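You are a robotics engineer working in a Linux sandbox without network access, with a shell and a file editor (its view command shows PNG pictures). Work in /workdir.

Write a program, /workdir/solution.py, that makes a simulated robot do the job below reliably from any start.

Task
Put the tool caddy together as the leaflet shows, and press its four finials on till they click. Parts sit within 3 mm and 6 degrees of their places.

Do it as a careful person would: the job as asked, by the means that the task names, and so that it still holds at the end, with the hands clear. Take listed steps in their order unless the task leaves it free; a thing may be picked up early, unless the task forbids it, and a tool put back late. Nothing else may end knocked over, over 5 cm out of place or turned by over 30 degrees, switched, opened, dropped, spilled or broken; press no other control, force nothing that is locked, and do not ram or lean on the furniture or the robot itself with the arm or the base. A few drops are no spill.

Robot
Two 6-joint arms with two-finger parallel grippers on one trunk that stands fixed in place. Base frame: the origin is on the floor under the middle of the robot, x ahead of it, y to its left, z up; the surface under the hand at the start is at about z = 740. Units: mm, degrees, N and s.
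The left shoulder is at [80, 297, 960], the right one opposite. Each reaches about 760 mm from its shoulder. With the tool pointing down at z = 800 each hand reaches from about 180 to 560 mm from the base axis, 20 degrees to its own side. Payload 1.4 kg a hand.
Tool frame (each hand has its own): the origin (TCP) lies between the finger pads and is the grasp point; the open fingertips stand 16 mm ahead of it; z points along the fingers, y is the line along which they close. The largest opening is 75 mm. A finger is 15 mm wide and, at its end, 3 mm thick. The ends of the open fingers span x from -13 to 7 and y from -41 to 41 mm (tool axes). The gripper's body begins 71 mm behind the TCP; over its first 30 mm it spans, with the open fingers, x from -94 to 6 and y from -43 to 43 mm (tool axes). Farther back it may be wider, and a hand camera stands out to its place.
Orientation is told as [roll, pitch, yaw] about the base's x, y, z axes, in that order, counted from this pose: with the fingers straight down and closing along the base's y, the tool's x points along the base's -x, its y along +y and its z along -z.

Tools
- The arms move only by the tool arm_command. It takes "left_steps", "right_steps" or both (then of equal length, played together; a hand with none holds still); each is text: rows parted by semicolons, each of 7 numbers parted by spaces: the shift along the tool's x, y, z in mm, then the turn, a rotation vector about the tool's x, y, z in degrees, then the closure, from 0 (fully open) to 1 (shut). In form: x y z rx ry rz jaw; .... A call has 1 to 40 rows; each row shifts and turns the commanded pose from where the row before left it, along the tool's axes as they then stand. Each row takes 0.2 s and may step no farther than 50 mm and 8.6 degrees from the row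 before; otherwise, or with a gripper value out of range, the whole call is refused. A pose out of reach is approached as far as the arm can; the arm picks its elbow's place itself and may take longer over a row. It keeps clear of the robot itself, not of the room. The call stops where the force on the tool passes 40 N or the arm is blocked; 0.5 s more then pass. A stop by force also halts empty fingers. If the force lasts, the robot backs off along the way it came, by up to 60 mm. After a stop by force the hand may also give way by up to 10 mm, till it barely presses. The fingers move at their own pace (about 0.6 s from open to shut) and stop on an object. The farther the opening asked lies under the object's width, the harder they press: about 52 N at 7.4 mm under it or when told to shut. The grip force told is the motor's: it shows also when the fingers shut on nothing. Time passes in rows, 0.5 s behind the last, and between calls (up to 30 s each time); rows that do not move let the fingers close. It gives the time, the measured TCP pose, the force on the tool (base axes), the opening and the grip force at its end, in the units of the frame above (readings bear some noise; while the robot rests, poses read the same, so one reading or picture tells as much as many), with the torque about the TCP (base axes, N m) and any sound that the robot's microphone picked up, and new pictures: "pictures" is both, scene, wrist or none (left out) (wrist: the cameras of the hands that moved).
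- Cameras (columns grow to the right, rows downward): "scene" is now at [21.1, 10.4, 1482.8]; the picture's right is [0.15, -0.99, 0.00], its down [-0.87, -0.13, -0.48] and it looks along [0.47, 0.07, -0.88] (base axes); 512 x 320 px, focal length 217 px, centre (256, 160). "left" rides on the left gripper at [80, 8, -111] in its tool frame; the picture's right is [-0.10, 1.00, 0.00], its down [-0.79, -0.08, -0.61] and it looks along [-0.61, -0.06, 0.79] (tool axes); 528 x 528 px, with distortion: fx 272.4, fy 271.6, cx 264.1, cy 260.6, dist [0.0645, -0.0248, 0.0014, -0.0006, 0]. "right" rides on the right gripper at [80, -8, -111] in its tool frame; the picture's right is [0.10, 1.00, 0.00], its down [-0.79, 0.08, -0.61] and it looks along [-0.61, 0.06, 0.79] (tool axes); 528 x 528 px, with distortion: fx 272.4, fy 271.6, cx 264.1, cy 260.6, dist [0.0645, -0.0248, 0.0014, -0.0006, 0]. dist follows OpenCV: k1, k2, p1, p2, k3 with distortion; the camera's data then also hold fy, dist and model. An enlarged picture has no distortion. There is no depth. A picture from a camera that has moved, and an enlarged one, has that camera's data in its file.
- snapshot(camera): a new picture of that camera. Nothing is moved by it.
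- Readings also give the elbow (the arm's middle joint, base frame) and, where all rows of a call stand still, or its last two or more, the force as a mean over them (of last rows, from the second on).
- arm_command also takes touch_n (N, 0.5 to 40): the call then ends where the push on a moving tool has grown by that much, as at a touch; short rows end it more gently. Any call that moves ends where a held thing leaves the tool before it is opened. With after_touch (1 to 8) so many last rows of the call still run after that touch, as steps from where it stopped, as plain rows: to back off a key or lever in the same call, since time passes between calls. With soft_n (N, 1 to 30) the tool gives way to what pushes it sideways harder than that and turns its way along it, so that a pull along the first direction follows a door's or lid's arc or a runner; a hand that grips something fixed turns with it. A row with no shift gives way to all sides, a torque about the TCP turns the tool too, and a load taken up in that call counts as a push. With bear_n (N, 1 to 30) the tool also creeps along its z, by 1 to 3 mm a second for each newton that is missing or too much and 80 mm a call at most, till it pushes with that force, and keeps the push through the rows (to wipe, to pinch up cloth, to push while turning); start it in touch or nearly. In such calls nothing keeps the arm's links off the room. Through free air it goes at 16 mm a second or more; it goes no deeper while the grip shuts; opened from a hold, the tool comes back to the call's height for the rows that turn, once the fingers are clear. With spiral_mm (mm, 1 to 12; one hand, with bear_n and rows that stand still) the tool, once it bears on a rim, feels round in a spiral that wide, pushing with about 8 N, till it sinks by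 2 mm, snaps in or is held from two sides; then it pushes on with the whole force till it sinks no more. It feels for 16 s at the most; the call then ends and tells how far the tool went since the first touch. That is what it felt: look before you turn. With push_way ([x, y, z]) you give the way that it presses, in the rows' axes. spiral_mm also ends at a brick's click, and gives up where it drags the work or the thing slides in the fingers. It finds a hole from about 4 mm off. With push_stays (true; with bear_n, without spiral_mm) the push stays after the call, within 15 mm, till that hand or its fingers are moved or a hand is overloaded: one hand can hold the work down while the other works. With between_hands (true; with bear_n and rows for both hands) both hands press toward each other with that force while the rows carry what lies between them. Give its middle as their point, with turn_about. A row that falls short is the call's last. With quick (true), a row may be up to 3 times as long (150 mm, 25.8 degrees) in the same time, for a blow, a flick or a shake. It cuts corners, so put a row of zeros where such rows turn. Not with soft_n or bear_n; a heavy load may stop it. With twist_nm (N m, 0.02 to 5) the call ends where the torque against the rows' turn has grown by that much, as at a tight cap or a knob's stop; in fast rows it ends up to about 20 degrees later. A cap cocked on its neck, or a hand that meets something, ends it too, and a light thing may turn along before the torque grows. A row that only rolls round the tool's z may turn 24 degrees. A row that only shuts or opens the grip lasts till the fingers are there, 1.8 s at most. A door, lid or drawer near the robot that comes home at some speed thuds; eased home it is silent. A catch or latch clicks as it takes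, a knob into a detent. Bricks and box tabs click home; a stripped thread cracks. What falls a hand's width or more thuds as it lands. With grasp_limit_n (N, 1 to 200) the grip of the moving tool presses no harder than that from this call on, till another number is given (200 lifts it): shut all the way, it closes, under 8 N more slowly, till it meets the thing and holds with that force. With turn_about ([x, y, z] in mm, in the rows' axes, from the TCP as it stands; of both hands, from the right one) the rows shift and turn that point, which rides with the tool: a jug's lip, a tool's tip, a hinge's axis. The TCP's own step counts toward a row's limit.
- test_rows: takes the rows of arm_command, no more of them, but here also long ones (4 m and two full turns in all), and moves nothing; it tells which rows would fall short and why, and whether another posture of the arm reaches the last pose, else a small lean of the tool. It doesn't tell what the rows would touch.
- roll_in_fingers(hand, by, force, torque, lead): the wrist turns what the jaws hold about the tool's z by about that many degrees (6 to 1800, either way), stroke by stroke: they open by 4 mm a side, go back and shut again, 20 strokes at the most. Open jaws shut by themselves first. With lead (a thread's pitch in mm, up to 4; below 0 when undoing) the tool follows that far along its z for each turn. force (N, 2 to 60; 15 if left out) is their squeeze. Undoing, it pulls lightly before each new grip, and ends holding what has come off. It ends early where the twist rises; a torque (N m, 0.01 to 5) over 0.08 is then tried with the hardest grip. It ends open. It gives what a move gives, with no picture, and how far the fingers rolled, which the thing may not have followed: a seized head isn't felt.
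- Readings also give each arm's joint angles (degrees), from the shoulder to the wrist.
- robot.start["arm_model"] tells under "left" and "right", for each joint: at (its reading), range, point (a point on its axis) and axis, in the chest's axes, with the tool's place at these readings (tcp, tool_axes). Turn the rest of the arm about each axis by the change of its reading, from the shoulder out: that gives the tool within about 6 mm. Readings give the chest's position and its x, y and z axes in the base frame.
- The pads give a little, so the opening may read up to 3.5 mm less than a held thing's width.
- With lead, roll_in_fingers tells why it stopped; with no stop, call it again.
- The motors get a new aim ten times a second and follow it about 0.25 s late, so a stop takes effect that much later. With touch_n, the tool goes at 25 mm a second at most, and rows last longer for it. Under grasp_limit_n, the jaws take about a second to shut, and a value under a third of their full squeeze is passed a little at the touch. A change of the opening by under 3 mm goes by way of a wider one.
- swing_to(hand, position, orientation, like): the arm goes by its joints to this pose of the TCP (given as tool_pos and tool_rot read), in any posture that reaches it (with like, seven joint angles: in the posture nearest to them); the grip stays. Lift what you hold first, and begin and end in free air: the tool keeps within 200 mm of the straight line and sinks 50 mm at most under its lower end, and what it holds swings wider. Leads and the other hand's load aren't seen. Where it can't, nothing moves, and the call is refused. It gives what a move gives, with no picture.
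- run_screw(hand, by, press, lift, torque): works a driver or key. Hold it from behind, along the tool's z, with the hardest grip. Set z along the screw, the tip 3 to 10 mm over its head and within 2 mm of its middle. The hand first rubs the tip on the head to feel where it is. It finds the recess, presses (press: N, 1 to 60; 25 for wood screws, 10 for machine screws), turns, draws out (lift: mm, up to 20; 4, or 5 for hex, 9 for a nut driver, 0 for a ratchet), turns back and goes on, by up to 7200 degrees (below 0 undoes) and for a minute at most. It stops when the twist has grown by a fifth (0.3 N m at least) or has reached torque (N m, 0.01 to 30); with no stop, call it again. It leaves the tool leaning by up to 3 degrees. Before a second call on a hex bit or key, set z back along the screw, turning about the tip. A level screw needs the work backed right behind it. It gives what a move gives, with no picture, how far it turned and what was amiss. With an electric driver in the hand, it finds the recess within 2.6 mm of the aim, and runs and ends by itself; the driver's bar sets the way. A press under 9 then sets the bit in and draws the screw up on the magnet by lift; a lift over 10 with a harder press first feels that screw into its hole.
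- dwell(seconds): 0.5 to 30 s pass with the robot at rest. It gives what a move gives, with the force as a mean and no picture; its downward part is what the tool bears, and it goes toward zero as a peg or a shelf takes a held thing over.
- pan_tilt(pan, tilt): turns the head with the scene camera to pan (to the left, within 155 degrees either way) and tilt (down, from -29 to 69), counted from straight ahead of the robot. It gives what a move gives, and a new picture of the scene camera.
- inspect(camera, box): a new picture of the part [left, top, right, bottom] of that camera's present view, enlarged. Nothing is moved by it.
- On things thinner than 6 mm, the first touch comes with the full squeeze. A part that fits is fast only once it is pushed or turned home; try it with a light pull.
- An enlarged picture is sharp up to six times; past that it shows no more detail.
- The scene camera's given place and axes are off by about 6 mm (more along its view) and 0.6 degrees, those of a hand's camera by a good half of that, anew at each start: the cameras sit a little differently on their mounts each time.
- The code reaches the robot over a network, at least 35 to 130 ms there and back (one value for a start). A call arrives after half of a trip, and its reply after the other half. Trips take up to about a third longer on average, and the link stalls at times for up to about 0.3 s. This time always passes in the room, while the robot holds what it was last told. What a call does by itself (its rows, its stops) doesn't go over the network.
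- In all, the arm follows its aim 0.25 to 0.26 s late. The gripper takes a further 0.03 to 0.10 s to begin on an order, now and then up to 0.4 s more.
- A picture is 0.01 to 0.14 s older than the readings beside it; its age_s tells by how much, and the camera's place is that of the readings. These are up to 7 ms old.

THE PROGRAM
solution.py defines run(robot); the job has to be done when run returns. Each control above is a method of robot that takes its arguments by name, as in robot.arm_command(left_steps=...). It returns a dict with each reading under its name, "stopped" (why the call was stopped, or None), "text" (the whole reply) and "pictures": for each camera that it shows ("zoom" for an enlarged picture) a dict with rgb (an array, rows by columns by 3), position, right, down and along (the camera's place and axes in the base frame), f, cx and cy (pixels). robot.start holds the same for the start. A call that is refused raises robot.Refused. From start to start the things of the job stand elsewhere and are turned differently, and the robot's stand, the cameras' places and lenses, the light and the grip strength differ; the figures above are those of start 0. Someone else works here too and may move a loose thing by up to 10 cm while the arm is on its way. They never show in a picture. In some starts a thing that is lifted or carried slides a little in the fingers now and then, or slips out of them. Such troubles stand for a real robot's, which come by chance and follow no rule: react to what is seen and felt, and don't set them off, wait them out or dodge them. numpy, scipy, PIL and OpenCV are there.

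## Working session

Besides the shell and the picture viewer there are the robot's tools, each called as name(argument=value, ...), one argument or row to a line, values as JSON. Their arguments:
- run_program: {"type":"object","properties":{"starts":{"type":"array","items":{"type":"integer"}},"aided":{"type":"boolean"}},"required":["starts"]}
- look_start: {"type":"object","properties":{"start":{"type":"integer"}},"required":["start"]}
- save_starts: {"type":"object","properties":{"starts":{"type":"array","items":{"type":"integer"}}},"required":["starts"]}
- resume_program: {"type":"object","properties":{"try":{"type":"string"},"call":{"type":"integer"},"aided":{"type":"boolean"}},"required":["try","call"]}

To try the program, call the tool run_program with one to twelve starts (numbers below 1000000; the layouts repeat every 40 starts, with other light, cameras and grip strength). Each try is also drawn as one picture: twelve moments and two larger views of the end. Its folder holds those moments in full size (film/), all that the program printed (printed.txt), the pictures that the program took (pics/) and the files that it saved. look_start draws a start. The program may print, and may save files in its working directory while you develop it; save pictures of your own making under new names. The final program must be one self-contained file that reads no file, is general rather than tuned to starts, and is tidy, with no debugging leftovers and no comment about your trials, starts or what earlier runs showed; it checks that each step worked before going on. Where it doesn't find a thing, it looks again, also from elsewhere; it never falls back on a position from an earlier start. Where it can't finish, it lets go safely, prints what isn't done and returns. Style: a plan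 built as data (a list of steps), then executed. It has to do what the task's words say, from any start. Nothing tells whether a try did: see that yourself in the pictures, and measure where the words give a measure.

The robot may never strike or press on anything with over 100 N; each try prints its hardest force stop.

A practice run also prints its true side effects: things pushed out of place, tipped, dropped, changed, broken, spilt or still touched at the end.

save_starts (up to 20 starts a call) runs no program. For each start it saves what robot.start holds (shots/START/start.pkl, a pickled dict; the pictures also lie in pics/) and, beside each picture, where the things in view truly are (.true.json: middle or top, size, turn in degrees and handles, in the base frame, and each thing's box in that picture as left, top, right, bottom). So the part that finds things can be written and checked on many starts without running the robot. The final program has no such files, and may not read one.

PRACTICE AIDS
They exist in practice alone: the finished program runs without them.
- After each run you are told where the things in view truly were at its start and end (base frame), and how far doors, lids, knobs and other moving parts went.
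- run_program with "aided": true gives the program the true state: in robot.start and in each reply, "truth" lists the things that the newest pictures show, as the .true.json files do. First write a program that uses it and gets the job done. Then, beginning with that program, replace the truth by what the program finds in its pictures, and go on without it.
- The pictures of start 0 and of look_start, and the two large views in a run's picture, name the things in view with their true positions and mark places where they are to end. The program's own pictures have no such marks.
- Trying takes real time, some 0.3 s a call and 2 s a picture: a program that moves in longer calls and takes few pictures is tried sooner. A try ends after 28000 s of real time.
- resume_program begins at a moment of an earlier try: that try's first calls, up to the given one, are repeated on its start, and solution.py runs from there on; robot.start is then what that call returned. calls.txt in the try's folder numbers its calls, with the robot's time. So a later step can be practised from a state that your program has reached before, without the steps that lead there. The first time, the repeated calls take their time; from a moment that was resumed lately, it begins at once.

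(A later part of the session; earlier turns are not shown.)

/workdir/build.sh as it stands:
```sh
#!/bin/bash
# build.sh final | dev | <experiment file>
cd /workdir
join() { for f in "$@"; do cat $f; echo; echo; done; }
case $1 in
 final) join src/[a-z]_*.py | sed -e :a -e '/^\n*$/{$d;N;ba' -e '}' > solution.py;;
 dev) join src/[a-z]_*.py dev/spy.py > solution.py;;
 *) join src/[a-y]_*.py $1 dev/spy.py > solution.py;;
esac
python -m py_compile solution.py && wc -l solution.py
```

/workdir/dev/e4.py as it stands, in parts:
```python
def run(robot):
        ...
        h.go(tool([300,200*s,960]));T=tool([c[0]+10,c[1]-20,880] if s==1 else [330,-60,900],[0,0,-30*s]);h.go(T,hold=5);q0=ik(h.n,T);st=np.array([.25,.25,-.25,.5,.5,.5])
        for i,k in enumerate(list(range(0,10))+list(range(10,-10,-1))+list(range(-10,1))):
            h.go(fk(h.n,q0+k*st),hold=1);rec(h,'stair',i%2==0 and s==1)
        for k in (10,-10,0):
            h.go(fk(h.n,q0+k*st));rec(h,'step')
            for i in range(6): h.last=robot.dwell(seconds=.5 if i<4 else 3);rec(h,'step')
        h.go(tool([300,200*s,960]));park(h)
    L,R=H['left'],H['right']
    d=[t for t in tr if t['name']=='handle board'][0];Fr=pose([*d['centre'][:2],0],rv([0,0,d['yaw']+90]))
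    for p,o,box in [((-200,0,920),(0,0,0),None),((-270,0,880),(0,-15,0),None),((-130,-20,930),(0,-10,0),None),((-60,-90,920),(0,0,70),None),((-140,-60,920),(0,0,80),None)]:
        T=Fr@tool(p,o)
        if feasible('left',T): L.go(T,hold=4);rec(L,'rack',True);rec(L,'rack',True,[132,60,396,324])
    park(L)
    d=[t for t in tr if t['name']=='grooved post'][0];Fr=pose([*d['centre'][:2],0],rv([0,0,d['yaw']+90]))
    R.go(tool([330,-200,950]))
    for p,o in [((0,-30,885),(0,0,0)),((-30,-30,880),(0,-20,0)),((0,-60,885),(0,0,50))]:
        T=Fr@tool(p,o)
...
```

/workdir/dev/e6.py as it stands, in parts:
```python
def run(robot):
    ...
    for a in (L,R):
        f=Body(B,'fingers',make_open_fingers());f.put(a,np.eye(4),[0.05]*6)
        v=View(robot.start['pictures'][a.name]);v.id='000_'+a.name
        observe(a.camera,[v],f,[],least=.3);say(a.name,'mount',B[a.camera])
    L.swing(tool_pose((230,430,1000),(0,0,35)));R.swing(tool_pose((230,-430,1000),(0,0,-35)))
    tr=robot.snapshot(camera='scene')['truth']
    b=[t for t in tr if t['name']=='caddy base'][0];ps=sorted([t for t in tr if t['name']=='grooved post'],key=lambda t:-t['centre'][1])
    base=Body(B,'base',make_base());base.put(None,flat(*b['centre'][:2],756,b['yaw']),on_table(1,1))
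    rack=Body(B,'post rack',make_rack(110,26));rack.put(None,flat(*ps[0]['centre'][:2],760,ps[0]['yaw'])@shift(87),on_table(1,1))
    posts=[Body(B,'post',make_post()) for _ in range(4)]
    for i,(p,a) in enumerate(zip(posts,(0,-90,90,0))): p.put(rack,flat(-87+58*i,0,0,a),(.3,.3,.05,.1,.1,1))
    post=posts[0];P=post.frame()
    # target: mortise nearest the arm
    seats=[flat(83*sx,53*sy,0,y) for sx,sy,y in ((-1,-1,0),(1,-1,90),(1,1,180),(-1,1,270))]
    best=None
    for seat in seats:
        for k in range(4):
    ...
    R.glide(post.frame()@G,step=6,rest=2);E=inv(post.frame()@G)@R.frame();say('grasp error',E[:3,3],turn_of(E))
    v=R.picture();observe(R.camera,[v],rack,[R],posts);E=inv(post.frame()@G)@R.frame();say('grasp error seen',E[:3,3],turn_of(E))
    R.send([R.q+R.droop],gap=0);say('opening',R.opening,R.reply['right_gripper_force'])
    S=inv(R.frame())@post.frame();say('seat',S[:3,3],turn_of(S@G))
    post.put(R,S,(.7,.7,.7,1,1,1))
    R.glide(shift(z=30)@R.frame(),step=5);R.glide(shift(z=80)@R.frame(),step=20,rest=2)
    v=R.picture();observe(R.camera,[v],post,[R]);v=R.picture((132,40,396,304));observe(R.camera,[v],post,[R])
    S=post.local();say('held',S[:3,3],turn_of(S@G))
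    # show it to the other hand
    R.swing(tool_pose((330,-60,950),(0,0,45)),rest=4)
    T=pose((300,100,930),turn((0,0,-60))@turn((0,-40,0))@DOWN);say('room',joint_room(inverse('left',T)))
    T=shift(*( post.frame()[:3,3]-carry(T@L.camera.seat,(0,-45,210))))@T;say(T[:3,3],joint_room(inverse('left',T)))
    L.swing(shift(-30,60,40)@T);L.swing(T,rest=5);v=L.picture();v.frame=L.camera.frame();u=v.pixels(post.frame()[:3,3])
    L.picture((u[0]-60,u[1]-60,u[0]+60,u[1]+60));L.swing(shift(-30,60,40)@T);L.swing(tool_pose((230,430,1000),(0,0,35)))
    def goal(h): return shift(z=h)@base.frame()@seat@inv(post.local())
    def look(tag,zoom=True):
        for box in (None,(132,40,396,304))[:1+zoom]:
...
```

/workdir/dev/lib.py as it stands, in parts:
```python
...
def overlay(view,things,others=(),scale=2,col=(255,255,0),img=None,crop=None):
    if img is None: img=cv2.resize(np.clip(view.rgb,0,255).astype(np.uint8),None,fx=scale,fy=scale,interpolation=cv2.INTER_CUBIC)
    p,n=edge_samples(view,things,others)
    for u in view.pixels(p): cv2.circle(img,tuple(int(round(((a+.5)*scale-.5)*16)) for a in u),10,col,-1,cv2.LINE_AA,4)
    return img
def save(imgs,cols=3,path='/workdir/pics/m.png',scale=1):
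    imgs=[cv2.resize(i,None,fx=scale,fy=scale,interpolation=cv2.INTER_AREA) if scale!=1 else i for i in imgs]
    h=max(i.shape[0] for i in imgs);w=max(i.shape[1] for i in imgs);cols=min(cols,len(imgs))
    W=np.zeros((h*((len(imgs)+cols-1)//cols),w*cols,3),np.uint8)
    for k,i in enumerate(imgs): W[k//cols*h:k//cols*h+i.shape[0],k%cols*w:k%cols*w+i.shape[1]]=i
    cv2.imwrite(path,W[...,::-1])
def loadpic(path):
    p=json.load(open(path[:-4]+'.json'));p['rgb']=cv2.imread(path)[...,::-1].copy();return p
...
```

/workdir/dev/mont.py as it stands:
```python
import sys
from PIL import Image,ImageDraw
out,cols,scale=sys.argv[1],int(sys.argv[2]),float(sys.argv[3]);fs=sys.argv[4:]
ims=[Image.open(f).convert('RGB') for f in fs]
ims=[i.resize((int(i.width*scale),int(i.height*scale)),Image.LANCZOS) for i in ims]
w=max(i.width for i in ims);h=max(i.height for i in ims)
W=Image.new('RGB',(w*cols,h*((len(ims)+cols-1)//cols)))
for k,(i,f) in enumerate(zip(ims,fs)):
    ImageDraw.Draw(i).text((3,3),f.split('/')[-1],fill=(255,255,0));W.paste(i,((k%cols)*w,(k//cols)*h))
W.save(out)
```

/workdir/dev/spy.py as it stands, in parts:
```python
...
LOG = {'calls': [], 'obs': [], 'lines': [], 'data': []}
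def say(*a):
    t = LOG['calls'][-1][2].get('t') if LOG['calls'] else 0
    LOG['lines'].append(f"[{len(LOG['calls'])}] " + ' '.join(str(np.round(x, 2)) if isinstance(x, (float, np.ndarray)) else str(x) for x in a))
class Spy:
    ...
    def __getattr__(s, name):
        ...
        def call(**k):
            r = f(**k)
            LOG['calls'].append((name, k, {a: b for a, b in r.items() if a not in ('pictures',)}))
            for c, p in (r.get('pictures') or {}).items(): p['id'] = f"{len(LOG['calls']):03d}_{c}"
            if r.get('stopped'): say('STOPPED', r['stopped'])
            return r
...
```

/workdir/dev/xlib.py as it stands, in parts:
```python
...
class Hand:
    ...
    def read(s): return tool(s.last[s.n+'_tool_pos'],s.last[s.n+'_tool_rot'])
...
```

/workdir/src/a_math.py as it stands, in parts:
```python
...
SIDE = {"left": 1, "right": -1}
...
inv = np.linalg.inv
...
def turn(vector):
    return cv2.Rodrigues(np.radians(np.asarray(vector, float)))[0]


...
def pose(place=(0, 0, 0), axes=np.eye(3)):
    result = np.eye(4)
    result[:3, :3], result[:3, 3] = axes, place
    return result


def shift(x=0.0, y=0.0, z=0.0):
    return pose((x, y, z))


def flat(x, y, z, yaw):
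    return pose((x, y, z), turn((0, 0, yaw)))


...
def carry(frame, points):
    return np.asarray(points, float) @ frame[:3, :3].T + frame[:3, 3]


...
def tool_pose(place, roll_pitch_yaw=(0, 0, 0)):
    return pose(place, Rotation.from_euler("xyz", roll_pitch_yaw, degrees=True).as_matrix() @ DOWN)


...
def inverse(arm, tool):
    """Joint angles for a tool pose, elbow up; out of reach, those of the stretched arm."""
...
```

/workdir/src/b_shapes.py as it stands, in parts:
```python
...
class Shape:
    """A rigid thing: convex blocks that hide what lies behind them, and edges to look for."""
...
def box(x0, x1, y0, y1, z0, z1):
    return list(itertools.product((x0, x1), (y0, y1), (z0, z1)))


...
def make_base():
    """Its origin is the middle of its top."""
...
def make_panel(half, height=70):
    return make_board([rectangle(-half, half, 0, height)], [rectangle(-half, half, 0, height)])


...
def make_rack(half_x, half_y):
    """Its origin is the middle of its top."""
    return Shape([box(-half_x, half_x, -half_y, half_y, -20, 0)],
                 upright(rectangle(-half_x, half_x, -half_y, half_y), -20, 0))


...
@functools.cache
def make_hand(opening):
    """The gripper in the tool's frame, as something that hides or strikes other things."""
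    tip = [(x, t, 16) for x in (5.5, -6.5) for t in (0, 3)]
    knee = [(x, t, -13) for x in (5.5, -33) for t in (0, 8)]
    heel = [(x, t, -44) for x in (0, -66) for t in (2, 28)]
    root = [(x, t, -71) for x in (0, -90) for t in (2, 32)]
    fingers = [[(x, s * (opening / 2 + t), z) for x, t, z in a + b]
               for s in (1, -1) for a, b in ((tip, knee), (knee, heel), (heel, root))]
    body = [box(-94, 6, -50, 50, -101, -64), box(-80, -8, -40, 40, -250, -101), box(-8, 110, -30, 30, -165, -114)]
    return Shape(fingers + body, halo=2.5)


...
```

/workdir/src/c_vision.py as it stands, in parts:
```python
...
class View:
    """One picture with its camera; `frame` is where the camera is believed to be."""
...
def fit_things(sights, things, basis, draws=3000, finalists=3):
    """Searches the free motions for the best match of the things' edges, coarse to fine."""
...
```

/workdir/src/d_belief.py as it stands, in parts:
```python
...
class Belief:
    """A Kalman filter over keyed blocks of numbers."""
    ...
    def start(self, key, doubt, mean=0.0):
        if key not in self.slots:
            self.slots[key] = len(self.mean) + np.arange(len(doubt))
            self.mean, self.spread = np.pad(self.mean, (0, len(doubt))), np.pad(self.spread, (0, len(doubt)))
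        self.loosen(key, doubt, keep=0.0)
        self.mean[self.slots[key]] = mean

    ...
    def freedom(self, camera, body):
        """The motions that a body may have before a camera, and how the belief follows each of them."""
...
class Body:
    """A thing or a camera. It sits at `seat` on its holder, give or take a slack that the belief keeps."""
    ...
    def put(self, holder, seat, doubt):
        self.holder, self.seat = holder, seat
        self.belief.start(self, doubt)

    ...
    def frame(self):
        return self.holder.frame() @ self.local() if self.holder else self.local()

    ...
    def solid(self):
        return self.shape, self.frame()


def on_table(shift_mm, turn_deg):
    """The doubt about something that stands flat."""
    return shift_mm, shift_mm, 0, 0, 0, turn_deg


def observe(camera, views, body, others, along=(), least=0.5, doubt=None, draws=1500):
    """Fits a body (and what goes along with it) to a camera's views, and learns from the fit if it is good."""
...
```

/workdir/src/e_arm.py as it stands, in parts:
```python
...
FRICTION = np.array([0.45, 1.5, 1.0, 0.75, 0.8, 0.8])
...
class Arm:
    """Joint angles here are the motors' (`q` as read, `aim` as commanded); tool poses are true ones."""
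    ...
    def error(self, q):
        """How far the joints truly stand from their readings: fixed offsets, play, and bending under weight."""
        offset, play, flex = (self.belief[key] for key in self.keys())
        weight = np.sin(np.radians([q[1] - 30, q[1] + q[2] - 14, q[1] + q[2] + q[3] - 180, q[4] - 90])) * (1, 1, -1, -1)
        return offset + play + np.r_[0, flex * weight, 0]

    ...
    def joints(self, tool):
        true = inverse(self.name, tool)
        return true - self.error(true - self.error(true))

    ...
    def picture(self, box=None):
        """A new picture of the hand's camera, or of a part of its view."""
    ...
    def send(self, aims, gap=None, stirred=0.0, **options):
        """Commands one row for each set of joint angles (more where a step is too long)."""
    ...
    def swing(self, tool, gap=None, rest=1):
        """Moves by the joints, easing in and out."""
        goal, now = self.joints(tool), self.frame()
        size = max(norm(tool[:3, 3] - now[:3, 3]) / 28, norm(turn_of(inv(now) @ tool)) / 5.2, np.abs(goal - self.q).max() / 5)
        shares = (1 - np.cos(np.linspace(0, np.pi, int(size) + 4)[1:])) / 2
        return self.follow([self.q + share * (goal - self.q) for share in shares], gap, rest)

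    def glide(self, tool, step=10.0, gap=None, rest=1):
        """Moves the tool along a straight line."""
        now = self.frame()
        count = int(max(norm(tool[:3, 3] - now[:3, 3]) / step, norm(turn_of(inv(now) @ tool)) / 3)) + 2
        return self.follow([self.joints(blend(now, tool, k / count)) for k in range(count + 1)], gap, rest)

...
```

View /workdir/pics/m.png

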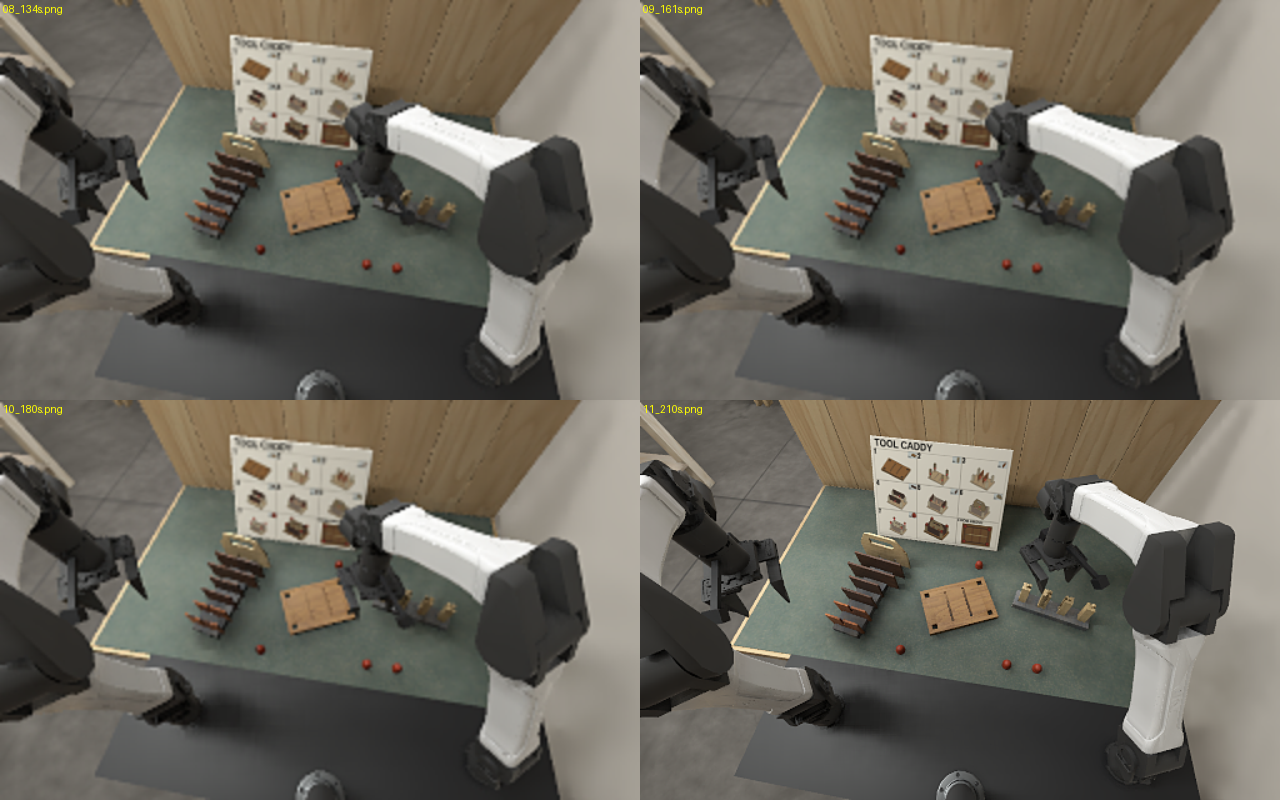

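```bash
cd /workdir; python dev/mont.py pics/m.png 3 0.9 runs/011_start7/pics/{015_right,021_zoom,027_left,028_zoom}.png $(ls runs/011_start7/pics/*zoom.png | sed -n 3p) $(ls runs/011_start19/pics/*zoom.png | sed -n 2p)
```

```text
(no output)
```

View /workdir/pics/m.png

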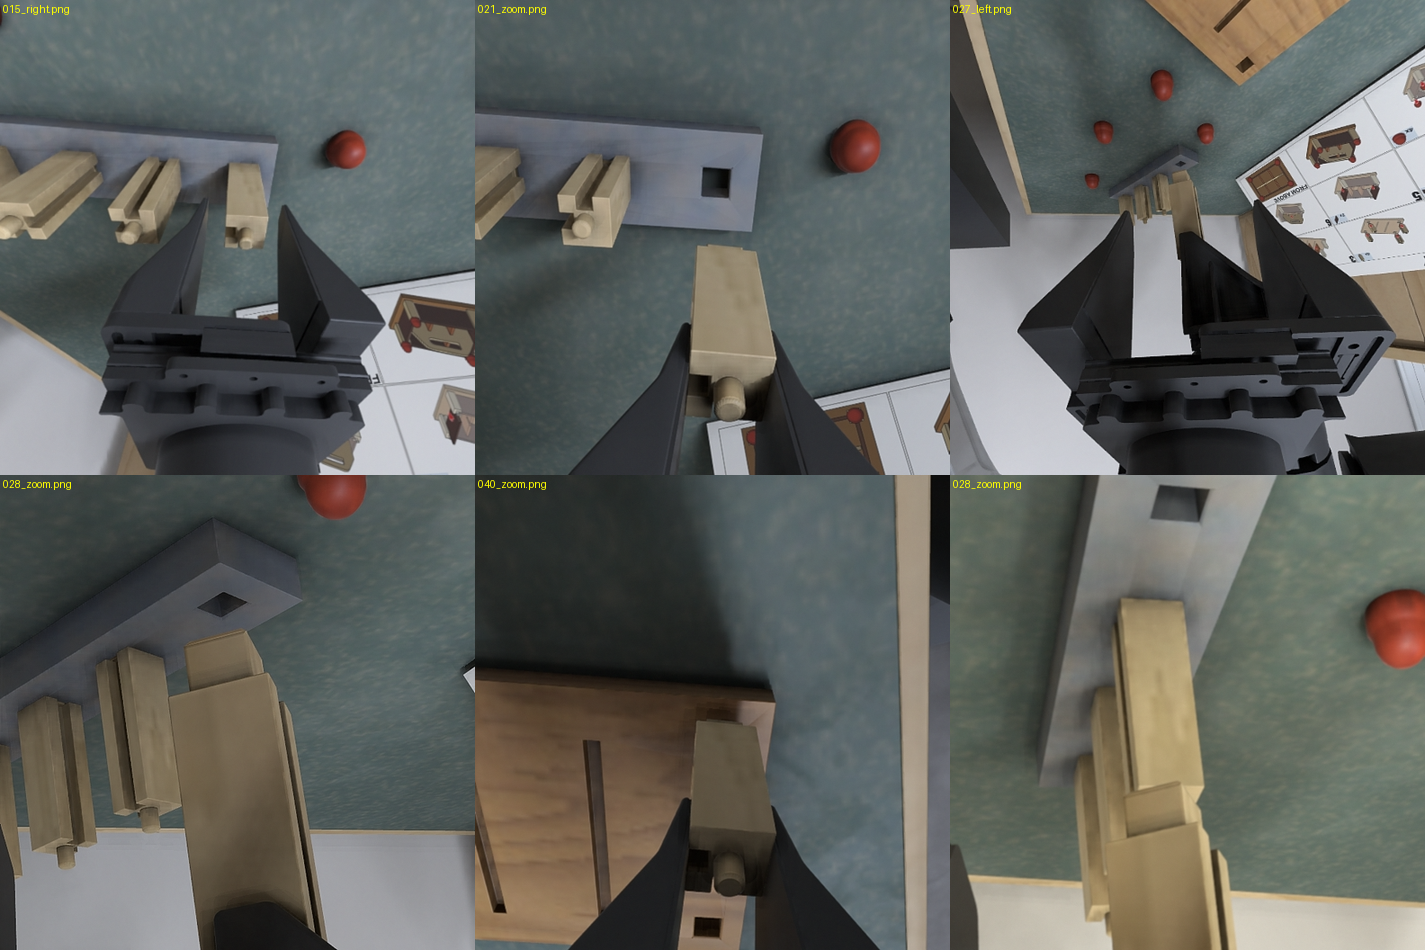

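```bash
cd /workdir; python - <<'E'
s=open('src/b_shapes.py').read()
s=s.replace('''def make_hand(opening):
    """The gripper in the tool's frame, as something that hides or strikes other things."""''','''def make_hand(opening, whole=False):
    """The gripper in the tool's frame; the whole of it has the wrist and the camera too."""''')
s=s.replace('''    body = [box(-94, 6, -50, 50, -101, -64), box(-80, -8, -40, 40, -250, -101), box(-8, 110, -30, 30, -165, -114)]
    return Shape(fingers + body, halo=2.5)''','''    rest = [box(-80, -8, -40, 40, -250, -101), box(-8, 110, -30, 30, -165, -100)] if whole else []
    return Shape(fingers + [box(-94, 6, -50, 50, -101, -64)] + rest, halo=1.5)''')
open('src/b_shapes.py','w').write(s)
s=open('dev/spy.py').read()
s=s.replace('''p['id'] = f"{len(LOG['calls']):03d}_{c}"''','''p['id'] = LOG['pics'] = LOG.get('pics', -1) + 1''')
open('dev/spy.py','w').write(s)
E
cat > dev/ov.py <<'E'
# ov.py run obs... : overlays of logged observations (before = red, after = yellow)
from lib import *
def shape_of(name,opening=None):
    if name in SIDE: return make_hand(round(opening))
    n=name.rstrip(' 0123456789')
    return {'base':make_base,'post rack':lambda:make_rack(110,26),'panel rack':lambda:make_rack(40,145),'post':make_post,'divider':make_divider,'short panel':lambda:make_panel(47.5),'long panel':lambda:make_panel(77.5),'handle board':make_handle,'finial':make_finial,'fingers':make_open_fingers}[n]()
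def load(run):
    d=sorted(glob.glob(f'/workdir/runs/{run}*'))[-1];L=pickle.load(open(d+'/log.pkl','rb'))
    fs=sorted([f for f in glob.glob(d+'/pics/*.png') if '/000_' not in f],key=lambda f:int(f.split('/')[-1].split('_')[0]))
    return d,L,fs[len(fs)-L['pics']-1:]
def sight(d,L,fs,k,j=-1):
    o=L['obs'][k];i=o['ids'][j]
    v=View(loadpic(fs[i] if isinstance(i,int) else d+f"/pics/000_{o['cam']}.png"));v.frame=o['eye']
    return v,[(shape_of(n),f) for n,f in o['things']],[(shape_of(n,w),f) for n,f,w in o['others']],o
if __name__=='__main__':
    d,L,fs=load(sys.argv[1]);ims=[];sc=float(sys.argv[2])
    for k in sys.argv[3:]:
        v,th,oth,o=sight(d,L,fs,int(k))
        im=overlay(v,th,oth,2);cv2.putText(im,f"obs{k} s={o['score']:.2f}",(5,30),0,1,(255,255,255),2);ims.append(im)
    save(ims,3,scale=sc/2)
E
sed -i 's/^    # show it to the other hand$/    """/; s/^    def goal(h): return/    """\n    def goal(h): return/' dev/e6.py; ./build.sh dev/e6.py
python - <<'E'
import cv2
a=cv2.imread('/workdir/runs/011_start7/pics/028_zoom.png')[150:290,170:340];b=cv2.imread('/workdir/runs/011_start19/pics/028_zoom.png')[310:450,150:320]
cv2.imwrite('/workdir/pics/m.png',cv2.resize(cv2.hconcat([a,b]),None,fx=3,fy=3,interpolation=cv2.INTER_CUBIC))
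E
```

```text
833 solution.py
```

View /workdir/pics/m.png

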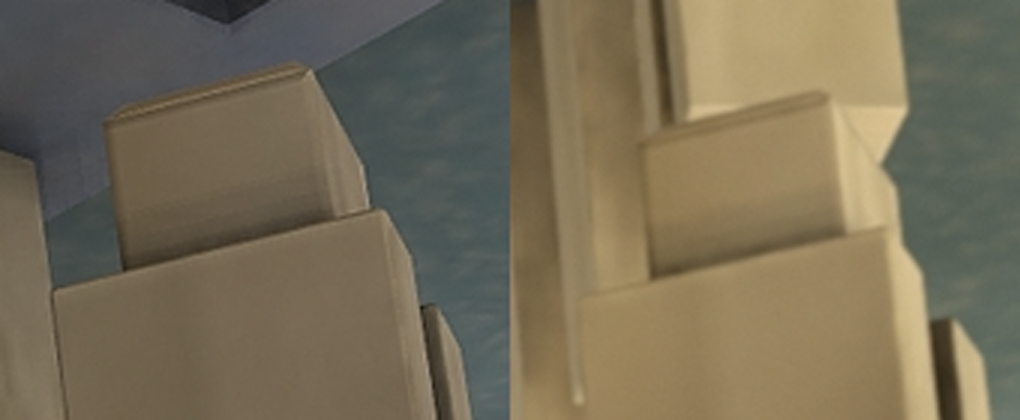

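run_program(
  starts=[7,19],
  aided=true,
)

```text
start 7: the program ran to its end; ended at 184 s after 89 calls; force stops 0; side effects: none; picture: runs/012_start7/film.png
truly, at the start (base frame, mm): caddy base middle [358.0, 35.0, 748.0], turned -18.0 degrees; grooved post middle [438.0, -243.0, 793.0], turned -111.0 degrees; grooved post middle [417.0, -297.0, 793.0], turned 159.0 degrees; grooved post middle [396.0, -351.0, 793.0], turned -21.0 degrees; grooved post middle [375.0, -405.0, 793.0], turned -111.0 degrees; cross divider middle [362.0, 305.0, 777.0], turned -99.0 degrees; short panel middle [445.0, 292.0, 781.0], turned -99.0 degrees; long panel middle [528.0, 280.0, 781.0], turned -99.0 degrees; cross divider middle [404.0, 299.0, 777.0], turned -99.0 degrees; short panel middle [487.0, 286.0, 781.0], turned -99.0 degrees; long panel middle [570.0, 274.0, 781.0], turned -99.0 degrees; handle board middle [611.0, 267.0, 807.0], turned -99.0 degrees; turned finial middle [447.0, -165.0, 753.0], turned -78.0 degrees; turned finial middle [348.0, -101.0, 753.0], turned -20.0 degrees; turned finial middle [299.0, -203.0, 753.0], turned -70.0 degrees; turned finial middle [301.0, -359.0, 753.0], turned 36.0 degrees
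truly, at the end (base frame, mm): caddy base middle [358.0, 35.0, 748.0], turned -18.0 degrees; grooved post middle [240.0, -36.0, 760.0], turned -25.0 degrees; cross divider middle [362.0, 305.0, 777.0], turned -99.0 degrees; short panel middle [445.0, 292.0, 781.0], turned -99.0 degrees; long panel middle [528.0, 280.0, 781.0], turned -99.0 degrees; cross divider middle [404.0, 299.0, 777.0], turned -99.0 degrees; short panel middle [487.0, 286.0, 781.0], turned -99.0 degrees; long panel middle [570.0, 274.0, 781.0], turned -99.0 degrees; handle board middle [611.0, 267.0, 807.0], turned -99.0 degrees; turned finial middle [447.0, -165.0, 753.0], turned -78.0 degrees; turned finial middle [348.0, -101.0, 753.0], turned -20.0 degrees; turned finial middle [299.0, -203.0, 753.0], turned -70.0 degrees; panel rack middle [487.0, 286.0, 750.0], turned -99.0 degrees; post rack middle [406.0, -324.0, 750.0], turned -111.0 degrees
real 325 s, calls 89

start 19: the program ran to its end; ended at 168 s after 78 calls; force stops 0; side effects: none; picture: runs/012_start19/film.png
truly, at the start (base frame, mm): caddy base middle [281.0, 77.0, 748.0], turned -64.0 degrees; grooved post middle [382.0, -124.0, 793.0], turned -77.0 degrees; grooved post middle [395.0, -181.0, 793.0], turned -167.0 degrees; grooved post middle [407.0, -237.0, 793.0], turned 13.0 degrees; grooved post middle [420.0, -294.0, 793.0], turned -77.0 degrees; cross divider middle [176.0, 304.0, 777.0], turned -77.0 degrees; short panel middle [258.0, 323.0, 781.0], turned -77.0 degrees; long panel middle [340.0, 341.0, 781.0], turned -77.0 degrees; cross divider middle [217.0, 313.0, 777.0], turned -77.0 degrees; short panel middle [299.0, 332.0, 781.0], turned -77.0 degrees; long panel middle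 [381.0, 351.0, 781.0], turned -77.0 degrees; handle board middle [422.0, 360.0, 807.0], turned -77.0 degrees; turned finial middle [501.0, -172.0, 753.0], turned 179.0 degrees; turned finial middle [247.0, -231.0, 753.0], turned -179.0 degrees; turned finial middle [296.0, -134.0, 753.0], turned -149.0 degrees; turned finial middle [343.0, -387.0, 753.0], turned 17.0 degrees
truly, at the end (base frame, mm): caddy base middle [281.0, 78.0, 748.0], turned -64.0 degrees; grooved post middle [270.0, -20.0, 789.0], turned 25.0 degrees; cross divider middle [176.0, 304.0, 777.0], turned -77.0 degrees; short panel middle [258.0, 323.0, 781.0], turned -77.0 degrees; long panel middle [340.0, 341.0, 781.0], turned -77.0 degrees; cross divider middle [217.0, 313.0, 777.0], turned -77.0 degrees; short panel middle [299.0, 332.0, 781.0], turned -77.0 degrees; long panel middle [381.0, 351.0, 781.0], turned -77.0 degrees; handle board middle [422.0, 360.0, 807.0], turned -77.0 degrees; turned finial middle [501.0, -172.0, 753.0], turned 179.0 degrees; turned finial middle [247.0, -231.0, 753.0], turned -179.0 degrees; turned finial middle [296.0, -134.0, 753.0], turned -149.0 degrees; post rack middle [402.0, -209.0, 750.0], turned -78.0 degrees; panel rack middle [299.0, 332.0, 750.0], turned -77.0 degrees; caddy leaflet middle [592.0, 131.0, 873.0], turned -93.0 degrees
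real 276 s, calls 78
```

```bash
cd /workdir; grep '^\[' runs/012_start7/log.txt | sed 's/droop.*//; s/right //' | awk 'NR>3 && NR<52' | cut -c1-110; echo; for s in 7 19; do grep '^\[' runs/012_start$s/log.txt | grep -v obs | sed 's/droop.*//' | awk 'NR>9'| cut -c1-90; done
```

```text
[0] mount [-5.35  3.06 -0.5   0.04  0.21  0.19]
[3] room 23.9
[6] obs2 post rack s=0.75 n=713 chi=0.0 [0.  1.1 0.3] [-0.1 -0.3  1.8] 1.3s
[8] obs3 post rack s=0.73 n=757 chi=1.3 [ 0.1 -0.7  0.7] [-0.1  0.1 -0.1] 0.4s
[8] obs4 post s=0.90 n=114 chi=0.8 [-0.1  0.1  0. ] [0.  0.1 0.3] 0.2s
[8] pre-grasp error [  1.96  -1.28 -36.77] [0.68 0.72 0.53]
[10] obs5 post rack s=0.73 n=773 chi=0.9 [-0.2  0.5 -0. ] [ 0.1  0.1 -0.1] 0.4s
[10] obs6 post s=0.84 n=117 chi=0.7 [-0.1  0.1  0. ] [ 0.  0. -0.] 0.2s
[10] pre-grasp error [  2.14  -1.6  -35.18] [ 0.61  0.48 -0.12]
[11] grasp error [ 0.44  0.09 -0.01] [-0.09  0.02 -0.06]
[12] obs7 post rack s=0.70 n=882 chi=1.2 [ 0.1 -0.  -0.6] [-0.   0.  -0.1] 0.4s
[12] grasp error seen [ 0.91 -0.11 -0.47] [-0.02 -0.07 -0.11]
[13] opening 21.2 50.6
[13] seat [-2.33 -0.2  63.23] [0.07 0.12 0.11]
[16] obs8 post s=0.71 n=100 chi=1.4 [-0.6  0.9  0.1] [ 0.   0.1 -0.1] 0.2s
[17] obs9 post s=0.65 n=241 chi=2.5 [ 0.   0.5 -1.2] [-0.3 -0.2 -0.2] 0.3s
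[17] held [-3.51  0.33 64.16] [0.21 0.52 0.44]
[20] obs10 post s=0.53 n=94 chi=0.7 [0. 0. 0.] [-0.  0.  0.] 0.3s
[20] obs11 base s=0.88 n=470 chi=0.9 [-1.2  6.1  1.5] [ 0.6  0.4 -0.2] 0.3s
[20] high tip [-0.17 -4.74 29.76] [-0.29  0.01  0.29] 
[22] obs12 post s=0.64 n=96 chi=1.1 [0.  0.  0.1] [-0.  0.  0.] 0.3s
[22] obs13 base s=0.86 n=499 chi=0.9 [-1.2  2.4  2. ] [0.5 0.3 0.1] 0.2s
[22] hover tip [1.47 0.42 9.18] [-0.1  -0.25 -0.08] 
[24] obs14 post s=0.67 n=97 chi=0.9 [ 0.  -0.   0.1] [-0. -0.  0.] 0.2s
[24] obs15 base s=0.85 n=494 chi=0.5 [-1.1  1.7  1.3] [0.3 0.2 0.1] 0.2s
[24] hover tip [ 0.26 -0.28  8.4 ] [-0.12 -0.06 -0.06] 
[25] obs16 post s=0.67 n=249 chi=2.4 [ 0.1 -0.2  0.3] [-0.  -0.1 -0. ] 0.2s
[25] obs17 base s=0.79 n=531 chi=0.7 [-0. -0.  0.] [0. 0. 0.] 0.1s
[25] hover tip [ 0.43 -0.38  8.63] [-0.19 -0.25 -0.1 ] 
[27] obs18 post s=0.68 n=101 chi=0.4 [ 0. -0.  0.] [-0. -0. -0.] 0.2s
[27] obs19 base s=0.86 n=495 chi=1.4 [-0.8  1.3  0.9] [0.2 0.  0. ] 0.1s
[27] hover tip [-0.46  0.43  9.37] [-0.    0.06 -0.01] 
[29] obs20 post s=0.77 n=101 chi=0.3 [ 0. -0.  0.] [-0.  0.  0.] 0.3s
[29] obs21 base s=0.82 n=494 chi=1.3 [0.6 0.8 0.3] [ 0.1 -0.  -0. ] 0.2s
[29] down tip [-0.36  0.84 -2.24] [ 0.24 -0.02 -0.02] 
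[31] obs22 post s=0.81 n=101 chi=0.4 [-0.  0.  0.] [0. 0. 0.] 0.2s
[31] obs23 base s=0.83 n=478 chi=1.2 [-0.2  0.8  0.7] [ 0.2  0.  -0. ] 0.1s
[31] home tip [ -0.4    0.32 -14.05] [ 0.16 -0.02  0.01] 
[34] obs24 post s=0.64 n=102 chi=0.3 [ 0. -0.  0.] [ 0.  0. -0.] 0.3s
[34] obs25 base s=0.87 n=495 chi=1.3 [-0.1  1.2  1.2] [ 0.2  0.  -0. ] 0.2s
[34] hover tip [-0.47  2.33 13.27] [ 0.62  0.1  -0.01] 
[36] obs26 post s=0.68 n=102 chi=0.2 [ 0. -0.  0.] [-0.  0. -0.] 0.3s
[36] obs27 base s=0.86 n=498 chi=1.1 [-0.5  0.7  0.8] [0.1 0.  0.1] 0.2s
[36] hover tip [-0.58  2.   10.22] [ 0.13  0.19 -0.04] 
[37] obs28 post s=0.70 n=252 chi=0.7 [ 0.  -0.1  0.1] [-0. -0. -0.] 0.3s
[37] obs29 base s=0.80 n=530 chi=0.8 [-0.  -0.1  0.1] [0. 0. 0.] 0.2s
[37] hover tip [-0.57  2.09 10.19] [ 0.11  0.11 -0.09] 
[39] obs30 post s=0.67 n=102 chi=0.2 [ 0. -0.  0.] [-0.  0. -0.] 0.3s

[17] held [-3.51  0.33 64.16] [0.21 0.52 0.44]
[20] high tip [-0.17 -4.74 29.76] [-0.29  0.01  0.29] 
[22] hover tip [1.47 0.42 9.18] [-0.1  -0.25 -0.08] 
[24] hover tip [ 0.26 -0.28  8.4 ] [-0.12 -0.06 -0.06] 
[25] hover tip [ 0.43 -0.38  8.63] [-0.19 -0.25 -0.1 ] 
[27] hover tip [-0.46  0.43  9.37] [-0.    0.06 -0.01] 
[29] down tip [-0.36  0.84 -2.24] [ 0.24 -0.02 -0.02] 
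[31] home tip [ -0.4    0.32 -14.05] [ 0.16 -0.02  0.01] 
[34] hover tip [-0.47  2.33 13.27] [ 0.62  0.1  -0.01] 
[36] hover tip [-0.58  2.   10.22] [ 0.13  0.19 -0.04] 
[37] hover tip [-0.57  2.09 10.19] [ 0.11  0.11 -0.09] 
[39] hover tip [-0.7   0.82  9.62] [-0.02  0.21  0.1 ] 
[41] down tip [-0.2   0.33 -3.22] [0.08 0.01 0.09] 
[43] home tip [ -0.32   0.   -13.89] [-0.01  0.04  0.1 ] 
[46] hover tip [ 0.04  0.9  10.07] [-0.06  0.13  0.11] 
[48] hover tip [0.05 1.35 9.73] [0.04 0.15 0.05] 
[49] hover tip [0.03 1.49 9.66] [0.03 0.1  0.02] 
[51] hover tip [-0.22  0.81  9.14] [ 0.03  0.19 -0.06] 
[53] down tip [-0.24  0.28 -2.43] [ 0.1   0.07 -0.09] 
[55] home tip [ -0.22   0.03 -13.81] [ 0.09  0.03 -0.1 ] 
[58] hover tip [-0.18  0.49 10.27] [ 0.14  0.12 -0.07] 
[60] hover tip [-0.27  0.6   9.62] [ 0.1   0.17 -0.05] 
[61] hover tip [-0.3   0.74  9.6 ] [ 0.1   0.12 -0.09] 
[63] hover tip [-0.57  0.3   8.71] [-0.    0.21  0.04] 
[65] down tip [-0.23  0.09 -4.3 ] [ 0.21 -0.01  0.03] 
[67] home tip [ -0.27   0.09 -13.72] [0.13 0.02 0.03] 
[70] hover tip [ 0.02  1.04 10.19] [ 0.13  0.11 -0.04] 
[72] hover tip [-0.44 -0.71  8.01] [-0.13  0.21 -0.07] 
[73] hover tip [-0.46 -0.58  7.88] [-0.14  0.15 -0.09] 
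[75] hover tip [-0.33  0.19  7.7 ] [0.06 0.12 0.04] 
[77] down tip [-0.25  0.18 -2.2 ] [0.04 0.1  0.04] 
[79] home tip [ -0.29   0.03 -13.63] [-0.12  0.13  0.04] 
[82] hover tip [-0.54  0.96 11.56] [ 0.32 -0.01 -0.02] 
[84] t: 177.9
[85] spiral tip [0.09 3.13 0.14] [ 0.59 -0.04 -0.44] 
[86] after [-0.13  1.22 -0.25  0.71  0.17 -0.91] [-2.9, -4.9, 9.5]
[87] open [-0.12 -1.41 -0.23  2.08  0.16 -1.1 ] [0.6, 0.6, 1.2]
[88] up [-0.26 -2.71 -3.34  4.   -0.02 -0.19] [0.1, 0.3, -2.7]
[89] seat [0. 0. 0. 0. 0. 0.]
[17] held [-0.38  1.05 61.23] [-0.92  0.04  0.01]
[20] high tip [-0.32  0.77 28.62] [-0.17  0.07 -0.18] 
[22] hover tip [-2.4  -1.51  7.18] [-0.22  0.38 -0.03] 
[24] hover tip [-0.4  -0.15  9.45] [ 0.09 -0.21 -0.14] 
[25] hover tip [-0.13 -0.18  9.56] [ 0.01 -0.35 -0.13] 
[27] down tip [-0.41 -0.4  -3.53] [ 0.11 -0.37 -0.13] 
[29] home tip [ -0.34  -0.43 -13.22] [ 0.09 -0.34 -0.05] 
[32] hover tip [-0.07  0.37 13.58] [ 0.27 -0.42 -0.15] 
[34] down tip [-0.53 -0.27 -6.3 ] [ 0.05 -0.23 -0.02] 
[36] home tip [ -0.41  -0.29 -13.28] [ 0.04 -0.27  0.  ] 
[39] hover tip [-2.1   0.52 10.82] [ 0.14 -0.04 -0.04] 
[41] hover tip [-3.39 -0.58  7.82] [-0.22  0.31  0.07] 
[42] hover tip [-3.21 -0.64  7.9 ] [-0.26  0.2   0.16] 
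[44] hover tip [-2.73 -0.48  8.44] [-0.15  0.12  0.13] 
[46] down tip [-3.15 -2.24  0.43] [-0.1   0.05 -0.05] 
[49] hover tip [-2.08 -1.52 10.32] [ 0.05 -0.12 -0.04] 
[51] hover tip [-1.02 -0.7  10.39] [ 0.01 -0.06 -0.12] 
[52] hover tip [-0.96 -0.68 10.44] [-0.01 -0.12 -0.11] 
[54] hover tip [-1.94 -1.33  9.73] [-0.05 -0.02 -0.06] 
[56] down tip [-3.43 -2.34  0.49] [-0.06  0.05 -0.04] 
[59] hover tip [-1.51 -0.43 11.3 ] [ 0.08  0.03 -0.01] 
[61] hover tip [-2.59 -1.07  8.74] [-0.11  0.21 -0.12] 
[62] hover tip [-2.49 -1.09  8.86] [-0.12  0.19 -0.06] 
[64] hover tip [-1.87 -1.04  9.34] [-0.08  0.11  0.02] 
[66] down tip [-0.37 -0.27 -3.7 ] [ 0.07 -0.26  0.01] 
[68] home tip [ -0.24  -0.27 -13.29] [ 0.24 -0.44  0.02] 
[71] hover tip [-1.05 -0.36 11.39] [ 0.25 -0.31  0.05] 
[73] t: 161.5
[74] spiral tip [  0.19  -0.32 -13.46] [-0.08 -0.25 -0.55] 
[75] after [-0.49 -0.92 -1.37  2.55 -0.32 -1.36] [-3.0, -4.7, 11.5]
[76] open [-0.5  -3.22 -1.3   4.78 -0.32 -1.37] [-0.3, 0.3, 2.2]
[77] up [-0.37 -4.22 -4.27  6.69 -0.24 -0.23] [1.4, -1.4, -3.7]
[78] seat [ 0.18  0.19  0.01 -0.04 -0.03 -0.9 ]
```

```bash
cd /workdir/dev; cat > t5.py <<'E'
from ov import *
def aims(L,start,h):
    T=tool_pose(start[h+'_tool_pos'],start[h+'_tool_rot']);out=[]
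    for i,(n,k,r) in enumerate(L['calls']):
        if n=='arm_command' and h+'_steps' in k:
            rows=[[float(x) for x in row.split()] for row in k[h+'_steps'].split(';')]
            for row in rows: T=T@pose(row[:3],turn(row[3:6]))
            out.append((i+1,len(rows),T.copy(),tool_pose(r[h+'_tool_pos'],r[h+'_tool_rot']),r))
    return out
if __name__=='__main__':
  for s in (7,19):
    d,L,fs=load(f'012_start{s}');st=pickle.load(open(f'../shots/{s}/start.pkl','rb'))
    for i,n,A,T,r in aims(L,st,'right'):
        if n==17 and i>18:
            e=inverse('right',T)-inverse('right',A);tip=carry(T,(0,0,76))-carry(A,(0,0,76));az=np.radians(inverse('right',T)[0]);R=turn((0,0,np.degrees(az)))
            print(s,i,e,'tip r,t,z',tip@R,'tcp',(T[:3,3]-A[:3,3])@R,np.round(inverse('right',T)) if i<24 else '')
E
python t5.py
```

```text
7 21 [-0.13  0.39  0.04  0.23  0.22  0.08] tip r,t,z [-2.9  -1.7  -2.37] tcp [-2.02 -1.4  -2.35] [ 58.  36.  88.  55.  89. -15.]
7 23 [-0.09  0.48  0.36  0.01  0.34  0.07] tip r,t,z [-4.18 -1.97 -4.14] tcp [-3.06 -1.52 -4.11] [ 58.  36.  89.  55.  89. -15.]
7 26 [ 0.04  0.5   0.44 -0.08  0.43  0.2 ] tip r,t,z [-4.35 -1.42 -4.63] tcp [-3.21 -0.85 -4.59] 
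7 33 [-0.02 -0.29  0.5  -0.14  0.27  0.13] tip r,t,z [-1.85 -1.19 -0.02] tcp [-1.76 -0.83 -0.  ] 
7 35 [0.05 0.21 0.22 0.01 0.2  0.14] tip r,t,z [-2.31 -0.45 -2.03] tcp [-1.72 -0.18 -2.01] 
7 38 [0.03 0.33 0.2  0.11 0.15 0.06] tip r,t,z [-3.14 -0.39 -2.63] tcp [-2.28 -0.19 -2.61] 
7 45 [-0.01  0.35 -0.07  0.28  0.24 -0.08] tip r,t,z [-2.19 -1.14 -1.68] tcp [-1.45 -0.83 -1.66] 
7 47 [-0.05  0.47 -0.15  0.27  0.2  -0.2 ] tip r,t,z [-1.95 -1.32 -2.18] tcp [-1.17 -1.06 -2.16] 
7 50 [-0.09  0.53 -0.02  0.08  0.09 -0.1 ] tip r,t,z [-2.   -1.05 -3.13] tcp [-1.23 -0.94 -3.11] 
7 57 [-0.11  0.21  0.12  0.07  0.16 -0.03] tip r,t,z [-1.91 -1.4  -1.65] tcp [-1.39 -1.19 -1.64] 
7 59 [-0.16  0.28  0.25  0.    0.05 -0.07] tip r,t,z [-2.68 -1.29 -2.57] tcp [-1.98 -1.21 -2.56] 
7 62 [-0.15  0.34  0.42 -0.14  0.05 -0.08] tip r,t,z [-3.31 -1.27 -3.64] tcp [-2.49 -1.2  -3.63] 
7 69 [-0.28  0.21  0.31 -0.12 -0.02 -0.15] tip r,t,z [-2.21 -1.88 -2.46] tcp [-1.69 -1.9  -2.45] 
7 71 [-0.29  0.35  0.64 -0.26 -0.11 -0.17] tip r,t,z [-4.2  -1.6  -4.56] tcp [-3.25 -1.73 -4.54] 
7 74 [-0.25  0.4   0.9  -0.62 -0.06 -0.21] tip r,t,z [-4.25 -1.51 -6.07] tcp [-3.35 -1.58 -6.05] 
7 81 [-0.28 -0.06  0.94 -0.53  0.   -0.1 ] tip r,t,z [-3.53 -1.89 -3.32] tcp [-3.06 -1.88 -3.3 ] 
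19 21 [ 0.11  0.55  0.42 -0.    0.12  0.07] tip r,t,z [-4.98  0.17 -4.51] tcp [-3.69  0.34 -4.52] [ 58.  28. 102.  51.  88. -55.]
19 23 [ 0.15  0.61  0.38 -0.24  0.2   0.08] tip r,t,z [-3.52  0.07 -4.81] tcp [-2.52  0.34 -4.8 ] [ 58.  28. 102.  51.  88. -55.]
19 31 [0.05 0.05 0.05 0.11 0.17 0.15] tip r,t,z [-1.29 -0.32 -0.37] tcp [-0.99 -0.1  -0.36] 
19 38 [0.01 0.1  0.07 0.12 0.12 0.27] tip r,t,z [-1.66 -0.31 -0.7 ] tcp [-1.28 -0.16 -0.7 ] 
19 40 [0.32 0.53 0.13 0.03 0.13 0.35] tip r,t,z [-2.99  1.47 -3.31] tcp [-2.06  1.65 -3.31] 
19 43 [ 0.27  0.62  0.18 -0.1   0.23  0.34] tip r,t,z [-2.97  0.78 -4.04] tcp [-2.03  1.08 -4.04] 
19 48 [ 0.21  0.16  0.56 -0.27  0.18  0.29] tip r,t,z [-3.26  0.62 -2.9 ] tcp [-2.66  0.86 -2.9 ] 
19 50 [ 0.15  0.42  0.16 -0.05  0.23  0.36] tip r,t,z [-2.45  0.09 -2.81] tcp [-1.74  0.4  -2.8 ] 
19 53 [ 0.18  0.32  0.5  -0.24  0.26  0.33] tip r,t,z [-3.57  0.11 -3.51] tcp [-2.79  0.46 -3.5 ] 
19 58 [0.15 0.26 0.13 0.14 0.15 0.32] tip r,t,z [-2.72  0.39 -1.74] tcp [-2.02  0.59 -1.74] 
19 60 [ 0.2   0.58  0.21 -0.02  0.22  0.47] tip r,t,z [-3.62  0.49 -3.9 ] tcp [-2.59  0.78 -3.89] 
19 63 [0.23 0.64 0.12 0.02 0.22 0.46] tip r,t,z [-3.39  0.65 -3.94] tcp [-2.33  0.95 -3.94] 
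19 70 [ 0.2   0.12  0.47 -0.25  0.18  0.3 ] tip r,t,z [-2.62  0.56 -2.37] tcp [-2.16  0.8  -2.36] 
```

```bash
cd /workdir; cat > dev/e7.py <<'E'
def run(robot):
    B=Belief();A={h:Arm(robot,B,h) for h in SIDE};rng=np.random.default_rng(1)
    for h,a in A.items(): a.swing(tool_pose((230,430*SIDE[h],1000),(0,0,35*SIDE[h])))
    tr=robot.snapshot(camera='scene')['truth'];b=[t for t in tr if t['name']=='caddy base'][0]
    h='left' if b['yaw']<-30 or b['centre'][1]>100 else 'right';a=A[h];a.droop*=0
    base=Body(B,'base',make_base());base.put(None,flat(*b['centre'][:2],756,b['yaw']),on_table(1,1))
    T=tool_pose((b['centre'][0]+10,b['centre'][1]-10*SIDE[h],850),(0,0,-30*SIDE[h]));a.swing(shift(z=80)@T);a.glide(T,rest=3)
    observe(a.camera,[a.picture()],base,[a],draws=3000);q0=a.joints(T);say(h,q0)
    def rec(tag,goal,see=True):
        true=None
        if see:
            v=a.picture();v.frame=a.camera.frame()
            f=fit_things([(v,[a.solid()])],[base.solid()],freedom(a.frame()@shift(-44,0,-200),(2,2,2),(.5,.5,.5)),300,1)
            true=inverse(h,inv(f.motion)@a.frame())-a.error(a.q)
        LOG['data'].append((tag,h,goal.copy(),a.q.copy(),true))
    S1=FRICTION*(1,1,-1,1,1,1);S2=FRICTION*(1,1,1,-1,1,1)
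    V={'A':(S1,np.linspace(3.2,1,20),1),'B':(S1,np.linspace(4.2,1,30),1),'C':(S2,np.linspace(3.2,1,20),1),'D':(S1,np.linspace(2,.6,12),2)}
    for k in range(9):
        for name,(S,dec,reps) in V.items():
            q=q0+rng.normal(size=6)*.4
            a.send([q+S*x*(-1)**i for i,x in enumerate(dec) for _ in range(reps)]+[q]*2);rec(name,q)
    for j in range(6):
        for amp in (2,2.6,3.2,4):
            a.send([q0+S1*x*(-1)**i for i,x in enumerate(np.linspace(3.2,1,12))]+[q0]);rec('P0',q0,False)
            a.send([q0+np.eye(6)[j]*FRICTION*amp,q0]);rec(f'P {j} {amp}',q0,False)
            a.send([q0-np.eye(6)[j]*FRICTION*amp,q0]);rec(f'M {j} {amp}',q0,False)
E
./build.sh dev/e7.py
```

```text
793 solution.py
```

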